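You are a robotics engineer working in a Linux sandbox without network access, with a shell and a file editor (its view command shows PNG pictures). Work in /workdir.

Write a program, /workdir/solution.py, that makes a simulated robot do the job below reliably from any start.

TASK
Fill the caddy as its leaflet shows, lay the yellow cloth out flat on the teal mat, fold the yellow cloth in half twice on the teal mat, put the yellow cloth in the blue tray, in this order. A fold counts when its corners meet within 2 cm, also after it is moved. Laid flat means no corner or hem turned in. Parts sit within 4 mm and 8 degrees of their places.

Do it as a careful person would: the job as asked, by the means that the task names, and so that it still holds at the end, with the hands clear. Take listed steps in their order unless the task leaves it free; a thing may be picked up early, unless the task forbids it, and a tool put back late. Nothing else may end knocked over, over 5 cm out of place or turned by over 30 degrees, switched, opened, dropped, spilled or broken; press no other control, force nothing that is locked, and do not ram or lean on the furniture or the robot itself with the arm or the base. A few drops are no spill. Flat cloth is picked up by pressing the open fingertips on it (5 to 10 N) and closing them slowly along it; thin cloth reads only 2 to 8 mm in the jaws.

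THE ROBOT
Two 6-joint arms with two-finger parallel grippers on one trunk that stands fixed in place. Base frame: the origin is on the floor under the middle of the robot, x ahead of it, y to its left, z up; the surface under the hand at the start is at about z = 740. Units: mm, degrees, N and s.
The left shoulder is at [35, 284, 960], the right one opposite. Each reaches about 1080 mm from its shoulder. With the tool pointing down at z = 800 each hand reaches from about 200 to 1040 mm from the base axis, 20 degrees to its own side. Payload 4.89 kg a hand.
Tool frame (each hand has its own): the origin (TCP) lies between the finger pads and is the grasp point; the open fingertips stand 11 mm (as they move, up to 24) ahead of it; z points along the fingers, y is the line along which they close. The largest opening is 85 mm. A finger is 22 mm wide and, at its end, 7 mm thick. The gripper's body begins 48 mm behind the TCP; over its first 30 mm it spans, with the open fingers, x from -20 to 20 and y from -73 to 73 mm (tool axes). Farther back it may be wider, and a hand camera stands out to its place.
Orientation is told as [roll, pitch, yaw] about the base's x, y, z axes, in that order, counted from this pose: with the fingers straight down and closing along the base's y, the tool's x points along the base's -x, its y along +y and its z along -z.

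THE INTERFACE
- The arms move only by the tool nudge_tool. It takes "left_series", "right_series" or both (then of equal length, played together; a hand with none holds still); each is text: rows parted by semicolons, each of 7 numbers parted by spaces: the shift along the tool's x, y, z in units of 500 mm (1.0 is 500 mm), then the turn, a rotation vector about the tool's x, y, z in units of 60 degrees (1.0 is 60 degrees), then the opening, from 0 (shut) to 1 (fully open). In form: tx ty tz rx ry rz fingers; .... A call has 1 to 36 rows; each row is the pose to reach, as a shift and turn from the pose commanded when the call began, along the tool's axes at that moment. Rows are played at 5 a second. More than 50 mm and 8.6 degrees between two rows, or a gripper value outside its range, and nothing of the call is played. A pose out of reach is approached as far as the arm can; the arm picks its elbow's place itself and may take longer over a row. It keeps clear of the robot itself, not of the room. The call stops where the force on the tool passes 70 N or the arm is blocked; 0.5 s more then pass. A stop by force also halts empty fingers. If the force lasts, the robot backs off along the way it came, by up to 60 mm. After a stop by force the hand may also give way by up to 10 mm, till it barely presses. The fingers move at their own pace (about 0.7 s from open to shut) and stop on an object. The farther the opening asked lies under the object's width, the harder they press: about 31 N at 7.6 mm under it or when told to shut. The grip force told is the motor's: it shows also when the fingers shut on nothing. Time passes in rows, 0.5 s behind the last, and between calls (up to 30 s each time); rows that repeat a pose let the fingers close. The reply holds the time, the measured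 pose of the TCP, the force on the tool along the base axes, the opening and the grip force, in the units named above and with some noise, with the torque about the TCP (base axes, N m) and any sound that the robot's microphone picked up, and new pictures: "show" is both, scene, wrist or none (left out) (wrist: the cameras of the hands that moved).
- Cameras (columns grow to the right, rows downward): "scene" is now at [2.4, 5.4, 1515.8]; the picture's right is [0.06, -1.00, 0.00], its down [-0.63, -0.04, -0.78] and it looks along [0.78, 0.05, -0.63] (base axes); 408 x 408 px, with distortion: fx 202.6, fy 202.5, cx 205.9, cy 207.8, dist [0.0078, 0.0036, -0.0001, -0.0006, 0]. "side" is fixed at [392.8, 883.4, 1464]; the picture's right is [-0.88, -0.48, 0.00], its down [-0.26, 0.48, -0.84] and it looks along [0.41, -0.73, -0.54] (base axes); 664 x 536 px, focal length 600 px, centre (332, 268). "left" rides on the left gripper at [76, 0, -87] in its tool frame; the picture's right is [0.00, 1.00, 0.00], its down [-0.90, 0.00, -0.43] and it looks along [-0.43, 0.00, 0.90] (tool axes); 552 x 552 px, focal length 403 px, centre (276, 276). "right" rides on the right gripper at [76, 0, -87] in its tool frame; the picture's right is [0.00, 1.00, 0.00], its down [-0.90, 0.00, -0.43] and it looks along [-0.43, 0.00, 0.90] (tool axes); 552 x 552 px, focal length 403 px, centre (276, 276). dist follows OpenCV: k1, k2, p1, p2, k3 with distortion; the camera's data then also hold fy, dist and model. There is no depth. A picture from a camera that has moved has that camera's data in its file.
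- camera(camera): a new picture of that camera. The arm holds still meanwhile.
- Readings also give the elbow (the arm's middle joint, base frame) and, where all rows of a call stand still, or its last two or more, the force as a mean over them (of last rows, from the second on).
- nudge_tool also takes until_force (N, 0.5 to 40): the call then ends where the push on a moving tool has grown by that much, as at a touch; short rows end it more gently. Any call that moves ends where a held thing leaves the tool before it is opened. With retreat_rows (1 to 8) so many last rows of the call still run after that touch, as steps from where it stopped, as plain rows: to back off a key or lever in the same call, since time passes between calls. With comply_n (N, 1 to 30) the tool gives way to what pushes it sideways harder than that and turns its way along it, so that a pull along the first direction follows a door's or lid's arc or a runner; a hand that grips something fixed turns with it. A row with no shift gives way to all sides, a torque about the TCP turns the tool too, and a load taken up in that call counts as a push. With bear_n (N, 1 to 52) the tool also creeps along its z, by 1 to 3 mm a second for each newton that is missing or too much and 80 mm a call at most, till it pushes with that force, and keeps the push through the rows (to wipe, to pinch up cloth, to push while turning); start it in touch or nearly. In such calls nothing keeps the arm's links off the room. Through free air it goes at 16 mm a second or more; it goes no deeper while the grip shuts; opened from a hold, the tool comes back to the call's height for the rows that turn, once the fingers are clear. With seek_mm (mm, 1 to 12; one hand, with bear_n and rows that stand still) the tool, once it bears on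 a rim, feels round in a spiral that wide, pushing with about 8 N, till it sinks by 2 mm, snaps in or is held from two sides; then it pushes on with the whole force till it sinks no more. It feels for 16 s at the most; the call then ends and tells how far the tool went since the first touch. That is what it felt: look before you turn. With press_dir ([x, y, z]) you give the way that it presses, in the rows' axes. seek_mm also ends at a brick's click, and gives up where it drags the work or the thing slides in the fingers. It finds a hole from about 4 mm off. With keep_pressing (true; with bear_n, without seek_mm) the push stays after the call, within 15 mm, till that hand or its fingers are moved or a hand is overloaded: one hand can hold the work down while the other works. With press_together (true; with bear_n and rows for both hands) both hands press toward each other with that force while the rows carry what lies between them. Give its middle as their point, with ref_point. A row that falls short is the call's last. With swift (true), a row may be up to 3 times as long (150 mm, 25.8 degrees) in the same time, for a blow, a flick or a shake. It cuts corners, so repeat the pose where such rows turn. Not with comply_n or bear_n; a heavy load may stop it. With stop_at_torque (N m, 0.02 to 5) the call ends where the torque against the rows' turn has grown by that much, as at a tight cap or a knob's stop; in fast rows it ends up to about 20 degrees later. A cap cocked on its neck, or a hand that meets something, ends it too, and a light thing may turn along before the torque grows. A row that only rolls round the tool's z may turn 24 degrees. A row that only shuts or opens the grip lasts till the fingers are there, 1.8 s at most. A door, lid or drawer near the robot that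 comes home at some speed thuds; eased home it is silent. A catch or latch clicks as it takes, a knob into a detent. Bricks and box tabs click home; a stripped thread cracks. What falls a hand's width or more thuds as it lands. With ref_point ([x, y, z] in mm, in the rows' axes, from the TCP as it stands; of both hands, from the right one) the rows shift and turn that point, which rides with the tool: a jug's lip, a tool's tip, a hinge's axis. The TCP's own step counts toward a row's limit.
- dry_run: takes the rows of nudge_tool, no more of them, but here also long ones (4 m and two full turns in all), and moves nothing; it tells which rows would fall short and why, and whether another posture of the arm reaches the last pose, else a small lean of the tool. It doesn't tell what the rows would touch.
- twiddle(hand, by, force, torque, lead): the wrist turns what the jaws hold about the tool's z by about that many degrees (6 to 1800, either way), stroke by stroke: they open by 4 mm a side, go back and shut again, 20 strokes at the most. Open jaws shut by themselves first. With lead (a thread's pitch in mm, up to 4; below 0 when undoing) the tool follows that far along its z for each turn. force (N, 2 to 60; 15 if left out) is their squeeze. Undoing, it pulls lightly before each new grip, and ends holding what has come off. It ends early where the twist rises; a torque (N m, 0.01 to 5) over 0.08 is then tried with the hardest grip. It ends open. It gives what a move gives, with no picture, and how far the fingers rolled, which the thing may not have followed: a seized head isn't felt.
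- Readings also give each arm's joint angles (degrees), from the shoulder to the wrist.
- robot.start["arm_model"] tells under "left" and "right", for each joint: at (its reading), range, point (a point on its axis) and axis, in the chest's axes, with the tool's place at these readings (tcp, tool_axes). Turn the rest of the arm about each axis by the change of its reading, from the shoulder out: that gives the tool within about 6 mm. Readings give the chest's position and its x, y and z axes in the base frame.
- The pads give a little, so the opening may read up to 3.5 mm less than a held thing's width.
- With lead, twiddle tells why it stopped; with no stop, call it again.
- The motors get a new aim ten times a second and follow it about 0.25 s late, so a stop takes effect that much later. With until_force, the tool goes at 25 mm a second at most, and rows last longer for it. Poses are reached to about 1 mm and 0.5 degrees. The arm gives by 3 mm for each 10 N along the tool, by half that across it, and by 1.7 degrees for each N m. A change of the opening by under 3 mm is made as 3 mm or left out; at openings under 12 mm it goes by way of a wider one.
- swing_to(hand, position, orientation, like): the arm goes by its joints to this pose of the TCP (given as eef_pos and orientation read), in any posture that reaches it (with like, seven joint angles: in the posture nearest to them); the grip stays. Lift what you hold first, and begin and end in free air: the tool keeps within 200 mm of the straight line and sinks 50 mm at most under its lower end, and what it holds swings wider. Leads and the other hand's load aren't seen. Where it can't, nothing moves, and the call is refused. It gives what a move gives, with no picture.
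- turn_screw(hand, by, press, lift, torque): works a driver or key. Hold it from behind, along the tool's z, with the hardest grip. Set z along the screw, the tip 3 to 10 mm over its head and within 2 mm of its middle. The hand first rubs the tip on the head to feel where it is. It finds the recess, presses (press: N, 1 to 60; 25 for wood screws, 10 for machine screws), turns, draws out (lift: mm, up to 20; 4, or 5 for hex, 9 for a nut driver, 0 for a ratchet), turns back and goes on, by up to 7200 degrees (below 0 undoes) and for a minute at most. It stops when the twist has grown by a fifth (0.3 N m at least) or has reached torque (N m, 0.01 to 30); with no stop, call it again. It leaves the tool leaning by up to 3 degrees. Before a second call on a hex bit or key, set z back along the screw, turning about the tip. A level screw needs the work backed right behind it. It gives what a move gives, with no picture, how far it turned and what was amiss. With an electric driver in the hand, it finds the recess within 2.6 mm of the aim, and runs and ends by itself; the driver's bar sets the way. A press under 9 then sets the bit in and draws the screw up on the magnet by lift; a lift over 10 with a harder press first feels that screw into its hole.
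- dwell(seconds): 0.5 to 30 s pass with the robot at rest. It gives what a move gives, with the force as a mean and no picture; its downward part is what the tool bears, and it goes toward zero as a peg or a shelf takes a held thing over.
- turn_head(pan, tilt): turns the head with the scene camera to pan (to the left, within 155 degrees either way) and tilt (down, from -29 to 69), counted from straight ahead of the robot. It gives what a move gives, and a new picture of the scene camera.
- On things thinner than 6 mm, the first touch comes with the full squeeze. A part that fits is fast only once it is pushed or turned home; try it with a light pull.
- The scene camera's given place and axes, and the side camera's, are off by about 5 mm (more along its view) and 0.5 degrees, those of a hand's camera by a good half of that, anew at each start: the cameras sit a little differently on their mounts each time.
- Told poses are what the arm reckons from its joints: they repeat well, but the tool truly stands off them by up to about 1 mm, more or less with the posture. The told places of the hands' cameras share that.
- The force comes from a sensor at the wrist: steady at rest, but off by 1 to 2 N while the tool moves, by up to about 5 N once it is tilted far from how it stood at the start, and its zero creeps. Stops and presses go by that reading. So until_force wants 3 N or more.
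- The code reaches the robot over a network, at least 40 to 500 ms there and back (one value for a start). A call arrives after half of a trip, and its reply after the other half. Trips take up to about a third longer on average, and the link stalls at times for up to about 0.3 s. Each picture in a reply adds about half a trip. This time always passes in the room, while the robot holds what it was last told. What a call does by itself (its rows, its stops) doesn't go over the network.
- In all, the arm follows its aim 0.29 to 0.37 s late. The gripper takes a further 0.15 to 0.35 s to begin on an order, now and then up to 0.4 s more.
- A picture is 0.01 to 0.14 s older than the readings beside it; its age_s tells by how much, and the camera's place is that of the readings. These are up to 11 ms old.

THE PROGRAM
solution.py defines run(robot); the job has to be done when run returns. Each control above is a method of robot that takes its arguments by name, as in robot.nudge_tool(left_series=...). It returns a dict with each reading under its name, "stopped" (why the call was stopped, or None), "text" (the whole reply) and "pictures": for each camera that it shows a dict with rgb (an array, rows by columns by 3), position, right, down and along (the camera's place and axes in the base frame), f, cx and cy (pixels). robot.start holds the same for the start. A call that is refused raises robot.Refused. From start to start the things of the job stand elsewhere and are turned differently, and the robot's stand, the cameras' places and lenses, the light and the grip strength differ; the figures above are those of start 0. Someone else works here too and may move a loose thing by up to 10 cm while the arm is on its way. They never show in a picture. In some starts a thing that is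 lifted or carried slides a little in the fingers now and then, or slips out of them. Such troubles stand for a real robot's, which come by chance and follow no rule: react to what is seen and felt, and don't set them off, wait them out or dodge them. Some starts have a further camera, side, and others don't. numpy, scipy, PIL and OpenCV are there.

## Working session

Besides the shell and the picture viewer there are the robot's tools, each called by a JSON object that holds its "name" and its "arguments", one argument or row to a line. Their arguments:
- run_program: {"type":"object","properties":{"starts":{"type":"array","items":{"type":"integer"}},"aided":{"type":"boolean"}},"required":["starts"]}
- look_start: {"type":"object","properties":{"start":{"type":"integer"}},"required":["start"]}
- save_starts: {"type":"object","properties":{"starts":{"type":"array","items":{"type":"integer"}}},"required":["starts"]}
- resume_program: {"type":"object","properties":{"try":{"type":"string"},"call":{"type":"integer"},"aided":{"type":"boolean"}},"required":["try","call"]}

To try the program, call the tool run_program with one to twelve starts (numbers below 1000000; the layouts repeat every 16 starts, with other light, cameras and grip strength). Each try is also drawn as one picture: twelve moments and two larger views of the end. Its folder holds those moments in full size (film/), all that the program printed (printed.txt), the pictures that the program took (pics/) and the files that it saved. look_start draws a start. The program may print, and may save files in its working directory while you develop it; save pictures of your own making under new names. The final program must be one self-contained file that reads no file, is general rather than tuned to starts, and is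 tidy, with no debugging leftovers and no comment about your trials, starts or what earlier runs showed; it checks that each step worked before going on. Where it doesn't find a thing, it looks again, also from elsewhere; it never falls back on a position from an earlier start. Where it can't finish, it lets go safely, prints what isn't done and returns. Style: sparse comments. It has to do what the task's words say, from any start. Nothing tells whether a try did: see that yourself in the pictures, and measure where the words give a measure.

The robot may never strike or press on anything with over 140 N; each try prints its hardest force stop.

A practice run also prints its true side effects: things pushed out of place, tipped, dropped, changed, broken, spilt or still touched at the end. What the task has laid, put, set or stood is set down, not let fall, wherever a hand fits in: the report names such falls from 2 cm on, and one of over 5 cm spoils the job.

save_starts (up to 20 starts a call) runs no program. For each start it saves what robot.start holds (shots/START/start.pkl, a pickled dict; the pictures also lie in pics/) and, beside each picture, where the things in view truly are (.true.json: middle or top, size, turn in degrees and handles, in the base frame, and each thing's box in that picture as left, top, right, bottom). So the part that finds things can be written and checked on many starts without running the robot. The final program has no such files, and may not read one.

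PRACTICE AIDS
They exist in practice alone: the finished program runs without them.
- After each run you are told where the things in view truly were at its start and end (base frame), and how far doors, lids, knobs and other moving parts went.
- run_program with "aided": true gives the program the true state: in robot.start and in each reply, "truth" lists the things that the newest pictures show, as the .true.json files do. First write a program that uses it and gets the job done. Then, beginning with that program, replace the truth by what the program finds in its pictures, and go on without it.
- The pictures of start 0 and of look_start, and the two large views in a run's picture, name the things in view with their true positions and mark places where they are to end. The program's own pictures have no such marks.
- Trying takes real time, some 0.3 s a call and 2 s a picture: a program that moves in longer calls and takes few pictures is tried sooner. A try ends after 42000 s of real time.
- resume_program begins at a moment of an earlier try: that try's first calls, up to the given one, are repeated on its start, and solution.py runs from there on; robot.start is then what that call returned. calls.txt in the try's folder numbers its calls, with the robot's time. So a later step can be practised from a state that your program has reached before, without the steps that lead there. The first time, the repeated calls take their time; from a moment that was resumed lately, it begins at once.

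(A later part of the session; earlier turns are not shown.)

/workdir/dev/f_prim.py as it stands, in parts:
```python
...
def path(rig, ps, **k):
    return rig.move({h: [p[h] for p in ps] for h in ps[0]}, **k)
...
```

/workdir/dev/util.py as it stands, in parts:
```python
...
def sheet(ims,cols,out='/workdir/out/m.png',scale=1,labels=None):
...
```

```bash
cd /workdir && python3 - <<'EOF'
import sys; sys.path.insert(0,'dev')
from util import *
a='runs/034_start12/'
R=[json.loads(l) for l in open(a+'truth.jsonl')]
for r in R:
    if 33<=r['n']<=53:
        t=[x for x in r.get('truth',[]) if 'mould' in x['name']]
        print(r['n'],r['name'],str(r['stopped'])[:60],r.get('left_eef_pos'),r.get('left_orientation'),r.get('left_wrist_force'),[{k:v for k,v in x.items() if k not in('name','box','size','handles')} for x in t], [s[:150] for s in r['say'] if 'reach' in s])
sheet([np.array(Image.open(a+f'pics/{n}_left.png').convert('RGB'))[100:500,76:476] for n in ('046','051','056','066')],4)
EOF
```

```text
33 nudge_tool None [864.1, 257.1, 796.8] [-0.2, 0.0, -50.5] [-0.3, -0.1, -1.7] [] []
34 nudge_tool None [931.4, 621.1, 811.7] [0.0, 0.1, -67.4] [0.4, -0.1, -1.5] [] []
35 camera None None None None [{'centre': [932.0, 621.0, 791.0], 'yaw': 113.0, 'tilt': 0, 'foot_top_z': [782.0, 799.0]}] []
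36 nudge_tool None [931.5, 621.2, 792.4] [0.0, 0.1, -66.9] [0.1, 0.0, -1.2] [] []
37 nudge_tool stopped in row 5 (left hand): the force on the tool changed  [931.6, 621.1, 785.3] [-0.2, -0.3, -66.9] [0.5, -0.1, 0.2] [] []
38 nudge_tool None [931.7, 620.7, 809.2] [-0.5, 0.2, -66.5] [0.2, -0.3, -1.0] [] []
39 camera None None None None [{'centre': [932.0, 620.0, 784.0], 'yaw': 114.0, 'tilt': 1, 'foot_top_z': [775.0, 792.0]}] []
40 nudge_tool None [931.8, 621.1, 791.0] [-0.1, 0.0, -67.0] [0.2, -0.4, -0.8] [] []
41 nudge_tool stopped in row 4 (left hand): the force on the tool changed  [931.6, 621.1, 785.4] [-0.1, 0.0, -67.0] [0.4, 0.1, 0.3] [] []
42 nudge_tool None [931.9, 621.1, 809.3] [-0.1, 0.0, -66.5] [0.3, -0.4, -1.0] [] []
43 camera None None None None [{'centre': [932.0, 621.0, 784.0], 'yaw': 114.0, 'tilt': 0, 'foot_top_z': [776.0, 792.0]}] []
44 nudge_tool None [931.4, 621.1, 791.4] [-0.1, 0.0, -66.5] [0.8, 0.2, -0.7] [] []
45 nudge_tool stopped in row 4 (left hand): the force on the tool changed  [931.7, 621.0, 785.0] [-0.1, 0.0, -67.0] [-0.1, -0.3, 0.4] [] []
46 nudge_tool None [931.7, 621.6, 809.2] [-0.5, 0.1, -66.5] [-0.1, 0.2, -1.2] [] []
47 camera None None None None [{'centre': [932.0, 621.0, 784.0], 'yaw': 114.0, 'tilt': 0, 'foot_top_z': [776.0, 792.0]}] []
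48 nudge_tool None [931.5, 621.6, 790.8] [0.1, 0.0, -67.0] [0.2, -0.5, -1.3] [] []
49 nudge_tool stopped in row 4 (left hand): the force on the tool changed  [931.5, 621.4, 785.2] [0.0, 0.0, -67.0] [0.6, -0.4, 0.4] [] []
50 nudge_tool None [931.9, 621.7, 809.2] [-0.4, 0.1, -66.5] [-0.1, 0.1, -1.3] [] []
51 camera None None None None [{'centre': [932.0, 621.0, 784.0], 'yaw': 114.0, 'tilt': 0, 'foot_top_z': [776.0, 792.0]}] []
52 nudge_tool None [931.8, 620.9, 791.1] [-0.2, -0.3, -66.9] [0.5, -0.2, -1.2] [] []
53 nudge_tool stopped in row 4 (left hand): the force on the tool changed  [931.7, 620.6, 785.3] [-0.1, -0.3, -66.9] [-0.1, -0.3, -0.1] [] []
```

View /workdir/out/m.png

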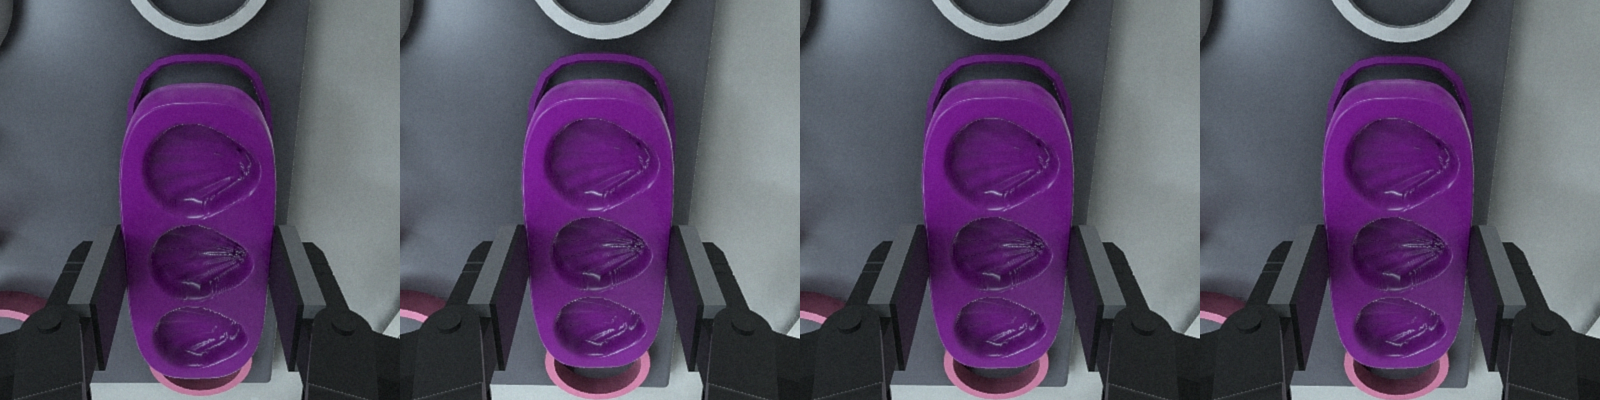

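```bash
cd /workdir && wc -l src/*.py && cat src/a_base.py src/b_view.py src/c_rig.py
```

```text
  133 src/a_base.py
  309 src/b_view.py
  118 src/c_rig.py
  214 src/d_bench.py
  370 src/e_caddy.py
  109 src/f_outline.py
  205 src/g_fingers.py
  386 src/h_cloth.py
    7 src/i_run.py
 1851 total
"""Fills the pouring caddy, then spreads the yellow cloth, folds it twice and lays it in the tray."""
import copy
import functools
import itertools

import cv2
import numpy as np
from scipy import ndimage
from scipy.optimize import least_squares
from scipy.spatial.transform import Rotation

UP = np.array([0.0, 0.0, 1.0])
TOOL_DOWN = np.diag([-1.0, 1.0, -1.0])
HANDS = ("left", "right")


class Trouble(Exception):
    """A step that cannot be finished."""


class Setback(Exception):
    """A step on the cloth that went wrong and can be begun again."""


# ---------------------------------------------------------------- geometry

def norm(v):
    return float(np.linalg.norm(v))


def unit(v):
    return np.asarray(v, float) / max(norm(v), 1e-9)


def wrap(angle, period=360.0):
    return (angle + period / 2) % period - period / 2


def heading(v):
    return float(np.degrees(np.arctan2(v[1], v[0])))


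def toward(angle):
    return np.array([np.cos(np.radians(angle)), np.sin(np.radians(angle))])


def left_of(v):
    return np.array([-v[1], v[0]])


def at(xy, z):
    return np.array([xy[0], xy[1], z], float)


def turn(axis, angle):
    return Rotation.from_rotvec(unit(axis) * np.radians(angle)).as_matrix()


def spin(angle):
    c, s = toward(angle)
    return np.array([[c, -s, 0.0], [s, c, 0.0], [0.0, 0.0, 1.0]])


def pose_of(position, yaw=0.0, lean=0.0, bank=0.0):
    """A tool pose. A positive lean points the fingers along yaw, away from the hand's camera."""
    return np.array([*position, yaw, lean, bank], float)


def axes_of(pose):
    return Rotation.from_euler("xyz", [pose[5], -pose[4], pose[3]], degrees=True).as_matrix() @ TOOL_DOWN


def pose_with(position, axes):
    bank, pitch, yaw = Rotation.from_matrix(axes @ TOOL_DOWN).as_euler("xyz", degrees=True)
    return pose_of(position, yaw, -pitch, bank)


def shifted(pose, shift):
    return np.r_[pose[:3] + np.asarray(shift, float), pose[3:]]


def backed(pose, by):
    return shifted(pose, -by * axes_of(pose)[:, 2])


def at_height(pose, z):
    return np.r_[pose[:2], z, pose[3:]]


def stand(xy, z, yaw=0.0):
    """Where a thing is: the middle of its foot, its yaw, and its tilt about the base's x and y."""
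    return np.array([xy[0], xy[1], z, yaw, 0.0, 0.0], float)


def tilt_of(where):
    return Rotation.from_rotvec([where[4], where[5], 0.0], degrees=True).as_matrix()


def placed(points, where):
    return np.asarray(points, float) @ (tilt_of(where) @ spin(where[3])).T + where[:3]


def own_axes(points, where):
    return (np.asarray(points, float)[..., :2] - where[:2]) @ spin(where[3])[:2, :2]


def circle(radius, z, n=36, centre=(0.0, 0.0)):
    a = np.arange(n) * 2 * np.pi / n
    return np.c_[centre[0] + radius * np.cos(a), centre[1] + radius * np.sin(a), np.full(n, float(z))]


def oblong(length, width, z, n=48, power=4.0, centre=(0.0, 0.0)):
    a = (np.arange(n) + 0.5) * 2 * np.pi / n
    c, s = np.cos(a) * length ** 0.7, np.sin(a) * width ** 0.7
    k = (np.abs(2 * c / length) ** power + np.abs(2 * s / width) ** power) ** (-1 / power)
    return np.c_[centre[0] + c * k, centre[1] + s * k, np.full(n, float(z))]


def rectangle(length, width, z, n=1, margin=0.0):
    corners = np.array([[1, 1], [-1, 1], [-1, -1], [1, -1], [1, 1]]) * [length / 2, width / 2]
    shares = np.linspace(margin, 1 - margin, n, endpoint=margin > 0)[:, None]
    xy = np.vstack([a + shares * (b - a) for a, b in zip(corners, corners[1:])])
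    return np.c_[xy, np.full(len(xy), float(z))]


def disc(inner, outer, z):
    return np.vstack([circle(r, z, int(2 * r) + 4) for r in np.linspace(inner, outer, int((outer - inner) / 3) + 2)])


def sheet_of(length, width, z, n=14):
    x, y = np.meshgrid(np.linspace(-0.5, 0.5, n) * length, np.linspace(-0.5, 0.5, n) * width)
    return np.c_[x.ravel(), y.ravel(), np.full(n * n, float(z))]


# ---------------------------------------------------------------- the gripper's shape

WIDE = 85.0
CAMERA = np.array([76.0, 0.0, -87.0])
CAMERA_TILT = 25.5
CAMERA_AXES = turn([0, 1, 0], -CAMERA_TILT) @ spin(90.0)


def tip_ahead(gap):
    """How far the fingertips stand ahead of the TCP."""
    return 24.4 - 57 * (1 - np.sqrt(1 - ((gap / 2 - 5) / 58.5) ** 2))


def gripper_blocks(gap):
    """Corner points, in tool axes, of the convex pieces of the fingers and the body."""
    tip, face = tip_ahead(gap), gap / 2
    pad = [(11, face, tip), (11, face + 7, tip), (11, face, tip - 38), (11, face + 14, tip - 38)]
    link = [(14, face - 1, tip - 39), (14, face + 16, tip - 30), (19, face + 27, tip - 56),
            (19, 0.45 * face + 54, -80), (19, 5, -90)]
    body = [(20, -2, -50), (20, 30, -50), (34, -2, -84), (20, 36, -84)]
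    return [np.array([(x * sx, y * sy, z) for x, y, z in piece for sx in (-1, 1)], float)
            for piece in (pad, link, body) for sy in (-1, 1)]


# ---------------------------------------------------------------- pictures

HUES = {"teal": (178, 18, 0.35), "blue": (215, 16, 0.4), "purple": (296, 22, 0.4),
        "pink": (344, 18, 0.22), "wood": (31, 13, 0.38)}


def ramp(value, low, high):
    return np.clip((value - low) / (high - low), 0.0, 1.0)


def white_gains(picture):
    """Gains that turn the table top a neutral light grey."""
    pixels = np.asarray(picture["rgb"], float).reshape(-1, 3)
    plain = pixels[(np.ptp(pixels, axis=1) < 0.2 * pixels.max(1)) & (pixels.max(1) > 125)]
    return 200.0 / np.median(plain, 0) if len(plain) > 500 else np.ones(3)


class View:
    """A picture with its camera. mount corrects the told place: a turn in degrees, then a shift."""

    def __init__(self, picture, gains=(1, 1, 1), mount=None, gap=None):
        self.rgb = np.asarray(picture["rgb"], np.float32) * np.asarray(gains, np.float32)
        u, _, v = np.linalg.svd(np.column_stack([picture[k] for k in ("right", "down", "along")]))
        self.told_axes, self.told_place = u @ v, np.array(picture["position"], float)
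        self.focal = np.array([picture["f"], picture.get("fy", picture["f"])])
        self.centre = np.array([picture["cx"], picture["cy"]]) - 0.5
        self.remount(np.zeros(6) if mount is None else mount)
        self.smooth = cv2.GaussianBlur(self.rgb, (0, 0), 0.8)
        self.clear = np.ones(self.rgb.shape[:2], np.float32)
        self.maps = {}
        if gap is not None:
            for block in gripper_blocks(gap):
                pixels = self.project((block - CAMERA) @ CAMERA_AXES @ self.told_axes.T + self.told_place)
                cv2.fillConvexPoly(self.clear, cv2.convexHull(pixels.astype(np.int32)), 0)
            self.clear = cv2.erode(self.clear, np.ones((25, 25) if mount is None else (9, 9)))

    def remount(self, mount):
        self.place = self.told_place + self.told_axes @ mount[3:]
        self.axes = self.told_axes @ Rotation.from_rotvec(mount[:3], degrees=True).as_matrix()

    def project(self, points):
        local = (np.asarray(points, float) - self.place) @ self.axes
        return local[..., :2] / np.maximum(local[..., 2:], 1.0) * self.focal + self.centre

    def rays(self, pixels):
        flat = (np.asarray(pixels, float) - self.centre) / self.focal
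        return np.concatenate([flat, np.ones_like(flat[..., :1])], -1) @ self.axes.T

    def on_plane(self, pixels, z):
        rays = self.rays(pixels)
        return self.place + rays * (z - self.place[2]) / np.minimum(rays[..., 2:], -1e-3)

    def sample(self, image, pixels):
        grid = np.clip(np.asarray(pixels, np.float32), -1e4, 1e4)
        if grid.ndim == 2:
            return self.sample(image, grid[None])[0]
        return cv2.remap(image, grid, None, cv2.INTER_LINEAR)

    def colour(self, name):
        """How much each pixel is of this colour, from 0 to 1."""
        if not self.maps:
            hue, saturation, value = cv2.split(cv2.cvtColor(self.smooth / 255, cv2.COLOR_RGB2HSV))
            for key, (middle, width, least) in HUES.items():
                self.maps[key] = (ramp(np.abs(wrap(hue - middle)), width + 4, width - 4)
                                  * ramp(saturation, least - 0.06, least + 0.06) * ramp(value, 0.1, 0.18))
            red, green, blue = cv2.split(self.smooth)
            self.maps["yellow"] = (ramp((np.minimum(red, green) - blue) / (red + green + blue + 30), 0.07, 0.13)
                                   * ramp(green / (red + 1), 0.66, 0.72))
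            plain = ramp(saturation, 0.26, 0.18)
            self.maps["white"] = plain * ramp(value, 0.52, 0.64)
            self.maps["pale"] = ramp(saturation, 0.34, 0.22) * ramp(value, 0.2, 0.3)
            self.maps["grey"] = plain * ramp(value, 0.6, 0.5)
            self.maps["shade"] = self.maps["pale"] * ramp(value, 0.72, 0.55)
            self.maps["black"] = ramp(value, 0.36, 0.27) * ramp(saturation, 0.6, 0.4)
            slope = np.hypot(*np.gradient(cv2.GaussianBlur(self.smooth[..., :2].mean(2), (0, 0), 0.8)))
            self.maps["edge"] = ramp(cv2.dilate(slope, np.ones((3, 3))), 1.5, 6.0)
        return self.maps[name]

    def shows(self, name, points):
        """The mean of a colour over those of the points that are in sight, and their share."""
        pixels = self.project(points)
        seen = self.sample(self.clear, pixels) > 0.9
        return float(self.sample(self.colour(name), pixels)[seen].mean()) if seen.any() else 0.0, seen.mean()


# ---------------------------------------------------------------- fitting known shapes

X, Y, Z, YAW, TILT_X, TILT_Y = np.eye(6)


def outline(points, change, foot=None):
    """An edge, anticlockwise from above, with the colour change to its outer side and the foot of its wall."""
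    along = np.roll(points, -1, 0) - np.roll(points, 1, 0)
    along /= np.linalg.norm(along, axis=1, keepdims=True)
    return np.hstack([points, points if foot is None else foot, along, np.tile(unit(change), (len(points), 1))])


def facing(edge, angle, within):
    """The stretch of an edge that lies toward this angle from the thing's middle."""
    return edge[np.abs(wrap(np.degrees(np.arctan2(edge[:, 1], edge[:, 0])) - angle)) <= within]


class Shape:
    """A thing's looks: patches (colour, weight, points at one height) to find it by, outlines to measure it by."""

    def __init__(self, patches, outlines, period=None, cell=2.0):
        self.patches, self.cell = patches, cell
        self.top, self.foot, self.along, self.change = np.hsplit(np.vstack(outlines), 4)
        self.yaws = np.arange(0.0, period, 5.0) if period else [0.0]
        self.free = [X, Y, YAW] if period else [X, Y]

    def candidates(self, views, centre, span, allowed=None, count=3):
        """The places where the patches match best, each with a score of up to 1."""
        cell = self.cell
        margin = int(max(np.linalg.norm(p[:, :2], axis=1).max() for _, _, p in self.patches) / cell) + 2
        steps = np.arange(-int(span / cell) - margin, int(span / cell) + margin + 1) * cell
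        ground = np.stack(np.meshgrid(centre[0] + steps, centre[1] + steps), -1)
        layers = []
        for name, weight, points in self.patches:
            places = np.dstack([ground, np.full(ground.shape[:2], centre[2] + points[0, 2])])
            pixels = [view.project(places) for view in views]
            total = sum(v.sample(v.colour(name) * v.clear, p) for v, p in zip(views, pixels))
            seen = sum(v.sample(v.clear, p) for v, p in zip(views, pixels))
            layers.append((weight * (total + 0.003) / (seen + 0.01)).astype(np.float32))
        ground = ground[margin:-margin, margin:-margin]
        best, best_yaw = np.full(ground.shape[:2], -9.0), np.zeros(ground.shape[:2])
        for yaw in self.yaws:
            score = 0.0
            for layer, (_, _, points) in zip(layers, self.patches):
                kernel = np.zeros((2 * margin + 1,) * 2, np.float32)
                spots = np.rint((points @ spin(yaw).T)[:, :2] / cell).astype(int) + margin
                np.add.at(kernel, (spots[:, 1], spots[:, 0]), 1 / len(spots))
                score = score + cv2.matchTemplate(layer, kernel, cv2.TM_CCORR)
            best_yaw[score > best] = yaw
            best = np.maximum(best, score)
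        if allowed is not None:
            best[~allowed(ground)] = -9.0
        for _ in range(count):
            k = np.unravel_index(np.argmax(best), best.shape)
            yield stand(ground[k], centre[2], best_yaw[k]), best[k] / sum(w for _, w, _ in self.patches if w > 0)
            best[np.linalg.norm(ground - ground[k], axis=2) < 6 * cell] = -9.0

    def measure(self, view, where, reach):
        """Finds each outline point's edge in the picture, at most reach pixels from where it is expected."""
        top = view.project(placed(self.top, where))
        along = view.project(placed(self.top + self.along, where)) - top
        normals = along[:, ::-1] * [-1, 1] / np.maximum(np.linalg.norm(along, axis=1, keepdims=True), 1e-6)
        wall_seen = ((view.project(placed(self.foot, where)) - top) * normals).sum(1) > 0
        points = np.where(wall_seen[:, None], self.foot, self.top)
        pixels = view.project(placed(points, where))
        steps = np.arange(-reach - 1, reach + 1.1, 0.5)
        lines = pixels[:, None] + steps[:, None] * normals[:, None]
        colours = view.sample(view.smooth, lines)
        rise = colours[:, 2:] - colours[:, :-2]
        slope = np.where(self.change.any(1)[:, None], np.einsum("nkc,nc->nk", rise, self.change),
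                         np.linalg.norm(rise, axis=2))
        peaks = (slope[:, 1:-1] >= slope[:, :-2]) & (slope[:, 1:-1] > slope[:, 2:])
        k = np.argmax(slope[:, 1:-1] * peaks * (1 - 0.5 * (steps[2:-2] / reach) ** 2), 1) + 1
        n = np.arange(len(k))
        before, peak, after = slope[n, k - 1], slope[n, k], slope[n, k + 1]
        offset = steps[k + 1] + 0.25 * np.clip((before - after) / np.minimum(before - 2 * peak + after, -1e-6), -1, 1)
        seen = view.sample(view.clear, lines).min(1) > 0.9
        weights = seen * peaks[n, k - 1] * ramp(peak, 3.0, 25.0)
        return points, pixels + offset[:, None] * normals, normals, weights, seen, offset

    @staticmethod
    def errors(view, where, measured):
        points, spots, normals, weights = measured[:4]
        return ((view.project(placed(points, where)) - spots) * normals).sum(1) * np.sqrt(weights)

    def support(self, view, where):
        """The share of the outline in sight that lies on a clear edge, and the share that is in sight."""
        weights, seen, offset = self.measure(view, where, 3)[3:]
        return float(((np.abs(offset) < 1.5) & (weights > 0.1)).sum() / max(seen.sum(), 1)), float(seen.mean())

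    def fit(self, views, where, free=None, reaches=(9, 5, 3, 2), firm=0.03):
        """Moves the shape along the free directions onto its edges; firm holds it to where it was."""
        free = np.array(self.free if free is None else free)
        step = np.zeros(len(free))
        for reach in reaches:
            measured = [self.measure(view, where + step @ free, reach) for view in views]

            def errors(x):
                e = np.concatenate([self.errors(v, where + x @ free, m) for v, m in zip(views, measured)]) * 4 / reach
                return np.r_[np.sign(e) * np.sqrt(np.log1p(e * e)) * reach / 4, firm * x]

            step = least_squares(errors, step, ftol=1e-4).x
        return where + step @ free

    def calibrate(self, views, where, height_doubt):
        """How a hand's camera sits on its mount, from several views of this thing; also where the thing is."""
        doubt = np.array([0.4, 0.4, 0.4, 3.0, 3.0, 3.0, height_doubt])
        measured = [self.measure(v, self.fit([v], where, [X, Y, Z, YAW], (14, 9, 5, 3)), 3) for v in views]

        def errors(x):
            for view in views:
                view.remount(x[:6])
            own = [self.errors(view, stand(x[6:8], x[8], x[9]), m) for view, m in zip(views, measured)]
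            return np.concatenate(own + [2.0 * np.r_[x[:6], x[8] - where[2]] / doubt])

        x = least_squares(errors, np.r_[np.zeros(6), where[:4]], loss="soft_l1", f_scale=1.5).x
        errors(x)
        return x[:6], stand(x[6:8], x[8], x[9])


# ---------------------------------------------------------------- the things of the job

DARKER, LIGHTER, ANY = (-1, -1, -1), (1, 1, 1), (0, 0, 0)
MAT_SIDE, MAT_HEIGHT, TRAY_SIDE, TRAY_FLOOR, TRAY_RIM, CADDY_FLOOR = 380.0, 2.0, 220.0, 4.0, 22.0, 12.0
SIDES = {"pink": -1, "white": 1}
RINGS = {"pot": (86.0, -47.0, 20.5, 24.9, 21.0), "cup": (78.0, 42.0, 23.3, 27.7, 24.0), "rod": (24.0, 50.0, 4.9, 9.3, 44.0)}
MOULD_SEAT = (0.0, -47.0)


def ring_points(colour):
    return np.vstack([circle((inner + outer) / 2, 22, 30, (SIDES[colour] * x, y))
                      for x, y, inner, outer, _ in (RINGS["pot"], RINGS["cup"])])


def well(x):
    a = np.arange(30) * 2 * np.pi / 30
    return np.c_[x + 13.0 * np.cos(a) * (1 + 0.19 * np.sin(a)), 16.0 * np.sin(a) - 0.5, np.full(30, 16.0)]


def pot_shape(colour):
    return Shape([(colour, 1.0, disc(0, 13, 41)), ("black", 1.0, disc(17, 19, 41)), ("black", -1.0, disc(0, 13, 41))],
                 [outline(circle(15.1, 41, 48), DARKER)])


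def cup_shape(colour):
    inside = [("pink", 2.0, disc(0, 25, 62)), ("pink", -0.5, disc(32, 35, 62))] if colour == "pink" else [
        ("pale", 1.0, disc(0, 25, 62)), ("shade", 0.5, disc(0, 22, 62)), ("black", -1.0, disc(10, 25, 62)),
        ("shade", -0.3, disc(32, 35, 62))]
    return Shape(inside + [("edge", 1.0, circle(27, 62, 60)), ("edge", -0.4, circle(20, 62, 40))],
                 [outline(circle(27.8, 62, 64), ANY, circle(22.0, 0.5, 64)),
                  outline(circle(26.2, 62, 64), LIGHTER)])


MAT = Shape([("teal", 1.0, sheet_of(360, 360, 0)), ("teal", 1.0, rectangle(366, 366, 0, 30)),
             ("teal", -1.0, rectangle(396, 396, 0, 30))],
            [outline(rectangle(MAT_SIDE, MAT_SIDE, MAT_HEIGHT, 40, 0.02), (1, 0.3, 0.3))], period=90, cell=5.0)
TRAY = Shape([("blue", 1.0, sheet_of(200, 200, TRAY_RIM)), ("blue", 1.0, rectangle(208, 208, TRAY_RIM, 20)),
              ("blue", -1.0, rectangle(244, 244, TRAY_RIM, 20))],
             [outline(rectangle(TRAY_SIDE, TRAY_SIDE, TRAY_RIM - 1, 20, 0.1), (1, 0.3, -0.8),
                      rectangle(TRAY_SIDE - 2, TRAY_SIDE - 2, 1, 20, 0.1))], period=90, cell=4.0)
CADDY = Shape([("grey", 1.0, rectangle(218, 158, CADDY_FLOOR, 20)), ("grey", 1.0, sheet_of(200, 20, CADDY_FLOOR)),
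               ("grey", -1.0, rectangle(250, 190, CADDY_FLOOR, 20)), ("pink", 1.0, ring_points("pink")),
               ("white", 0.5, ring_points("white")), ("purple", 1.0, oblong(109, 53, 14, centre=MOULD_SEAT))],
              [outline(circle(r, z, 36 if r > 10 else 16, (side * x, y)), change) for side in (-1, 1)
               for x, y, inner, outer, z in RINGS.values() for r, change in ((inner, LIGHTER), (outer, DARKER))],
              period=360, cell=2.5)
BLOCK = Shape([("wood", 1.0, sheet_of(92, 42, 35)), ("wood", -0.7, rectangle(116, 66, 35, 14))],
              [outline(rectangle(100, 50, 35, 20, 0.06), (0, 0.5, 1), rectangle(100, 50, 0, 20, 0.06))], period=180)
MOULD = Shape([("purple", 1.0, sheet_of(90, 36, 16)), ("purple", -0.7, oblong(116, 61, 16))],
              [outline(oblong(100.5, 45.2, 16, 72), (-1, 1, -0.2), oblong(102, 47, 1, 72))], period=180)
WELLS = Shape([], [outline(well(x), (1, 0, 1)) for x in (-31, 0, 31)])



def held_shape(kind, gap):
    """A part as the hand's camera sees it from the part's -x side."""
    if kind == "mould":
        rim = outline(oblong(101.7, 45.2, 15, 240), ANY, oblong(103.4, 47, 0, 240))
        edges = [outline(well(x) - 0.5 * UP, (1, 0, 1)) for x in (-31, 0, 31)] + [facing(rim, a, 12) for a in (0, 180)]
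    elif kind == "pot":
        edges = [outline(circle(15.1, 41, 40), DARKER), facing(outline(circle(21, 29.5, 60), LIGHTER), 180, 60),
                 facing(outline(circle(20, 0, 90), DARKER), 180, 50)]
    elif kind == "cup":
        squeezed = np.array([1.0, 1.0, 1.0]) + (55 - gap) * np.array([0.002, -0.012, 0.0])
        edges = [facing(outline(circle(26.3, 62, 90) * squeezed, LIGHTER), 180, 36),
                 facing(outline(circle(21.7, 0, 120) * squeezed, DARKER), 180, 44)]
    else:
        side = np.outer(np.arange(0, 30, 3), UP)
        edges = [facing(outline(circle(4.3, 0, 48), DARKER), 180, 50),
                 outline(side[::-1] + (0, 4.5, 0), DARKER)[1:-1], outline(side - (0, 4.5, 0), DARKER)[1:-1]]
    return Shape([], edges)


def ring_shape(kind):
    """The side of a ring that a part above it leaves in sight."""
    _, _, inner, outer, top = RINGS[kind]
    within, top = (180 if kind == "rod" else 70), top - CADDY_FLOOR
    return Shape([], [facing(outline(circle(inner, top, 72), LIGHTER), 180, within),
                      facing(outline(circle(outer, top, 72), DARKER), 180, within)])

# ---------------------------------------------------------------- arms

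class Arm:
    """Closed-form reach of one arm, from the model that the robot gives."""

    def __init__(self, start, hand):
        model = start["arm_model"][hand]
        p = np.array(model["point"], float)
        across = np.array(model["axis"][1], float)
        self.base = p[0] + start["chest position"]
        self.length = sum(norm(v - across * (v @ across)) for v in (p[3] - p[1], p[4] - p[3]))
        self.offset = float((p[5] - p[0]) @ across)
        self.wrist = abs(float((p[6] - p[5]) @ model["axis"][5]))
        self.tool = abs(float((model["tcp"] - p[5]) @ model["axis"][6]))

    def bearing(self, position):
        w = np.asarray(position[:2]) - self.base[:2]
        return heading(w) - np.degrees(np.arcsin(np.clip(self.offset / max(norm(w), 1.0), -1, 1)))

    def solve(self, pose):
        """The arm's spare length, and the wrist's roll, at this pose."""
        axes = axes_of(pose)
        centre = pose[:3] - self.tool * axes[:, 2]
        out = at(toward(self.bearing(centre)), 0.0)
        across = np.cross(UP, out)
        link = unit(np.cross(axes[:, 2], across))
        joint = centre - self.base - self.wrist * link
        roll = np.degrees(np.arctan2(np.cross(link, axes[:, 0]) @ axes[:, 2], -link @ axes[:, 0]))
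        return self.length - np.hypot(joint @ out, joint[2]), roll

    def reaches(self, *poses, spare=6.0):
        return all(left >= spare and abs(roll) <= 166 for left, roll in map(self.solve, poses))

    def unwound(self, pose):
        """The same pose, its yaw counted so that going straight to it stays in the wrist's range."""
        bearing = self.bearing(pose[:3] - self.tool * axes_of(pose)[:, 2])
        roll = self.solve(pose)[1]
        return np.r_[pose[:3], bearing + roll + wrap(pose[3] - bearing - roll), pose[4:]]


class Rig:
    """Moves the hands through poses given in the base frame."""

    def __init__(self, robot):
        self.robot = robot
        self.reply = robot.start
        self.arms = {hand: Arm(robot.start, hand) for hand in HANDS}
        self.gaps = {hand: min(WIDE, self.gap(hand)) for hand in HANDS}
        self.mounts = {}
        self.gains = {name: white_gains(picture) for name, picture in robot.start["pictures"].items()}

    def pose(self, hand):
        roll, pitch, yaw = self.reply[hand + "_orientation"]
        return self.arms[hand].unwound(pose_of(self.reply[hand + "_eef_pos"], yaw, -pitch, roll))

    def gap(self, hand):
        return float(self.reply[hand + "_finger_gap"])

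    def force(self, hand):
        return np.array(self.reply[hand + "_wrist_force"], float)

    def play(self, rows, **options):
        """Plays rows of (pose, gap) for one hand or both; returns why the robot stopped, if it did."""
        total, done = len(next(iter(rows.values()))), 0
        while done < total:
            origin = {hand: self.pose(hand) for hand in rows}
            count = min(36, total - done)
            while count > 1 and any(norm(r[done + count - 1][0][3:] - origin[h][3:]) > 165 for h, r in rows.items()):
                count -= 1
            series = {}
            for hand, own in rows.items():
                axes = axes_of(origin[hand])
                lines = []
                for pose, gap in own[done:done + count]:
                    shift = axes.T @ (pose[:3] - origin[hand][:3]) / 500
                    rotation = Rotation.from_matrix(axes.T @ axes_of(pose)).as_rotvec(degrees=True) / 60
                    lines.append(" ".join(f"{v:.5f}" for v in (*shift, *rotation, np.clip(gap / WIDE, 0, 1))))
                    self.gaps[hand] = gap
                series[hand + "_series"] = ";".join(lines)
            try:
                self.reply = self.robot.nudge_tool(**series, **options)
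            except self.robot.Refused as refusal:
                return str(refusal)
            done += count
            if self.reply["stopped"]:
                return self.reply["stopped"]
            if "bear_n" not in options and any(norm(self.pose(h)[:3] - r[done - 1][0][:3]) > 14 for h, r in rows.items()):
                return "the arm falls short"
        return None

    def move(self, paths, step=36.0, gaps=None, settle=1, **options):
        """Moves through the poses of each hand's path, leg by leg, the hands keeping time."""
        here = {hand: self.pose(hand) for hand in paths}
        rows = {hand: [] for hand in paths}
        gaps = {**self.gaps, **(gaps or {})}
        for leg in zip(*paths.values()):
            goal = {hand: self.arms[hand].unwound(pose) for hand, pose in zip(paths, leg)}
            n = int(max(max(norm(goal[h][:3] - here[h][:3]) / step,
                            np.abs(goal[h][3:] - here[h][3:]).sum() / 7.5) for h in paths)) + 1
            for hand in paths:
                rows[hand] += [(p, gaps[hand]) for p in np.linspace(here[hand], goal[hand], n + 1)[1:]]
            here = goal
        return self.play({hand: r + r[-1:] * settle for hand, r in rows.items()}, **options)

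    def go(self, hand, *poses, gap=None, **options):
        return self.move({hand: poses}, gaps=None if gap is None else {hand: gap}, **options)

    def grip(self, gaps, rows=3, **options):
        """Takes the fingers evenly to these openings while the hands stand still."""
        return self.play({hand: [(self.pose(hand), g) for g in np.r_[np.linspace(self.gaps[hand], gap, rows + 1)[1:], gap]]
                          for hand, gap in gaps.items()}, **options)

    def view(self, camera, picture=None):
        picture = picture or self.robot.camera(camera=camera)["pictures"][camera]
        gains = self.gains[camera] if camera in self.gains else white_gains(picture)
        return View(picture, gains, self.mounts.get(camera), self.gap(camera) if camera in HANDS else None)
```

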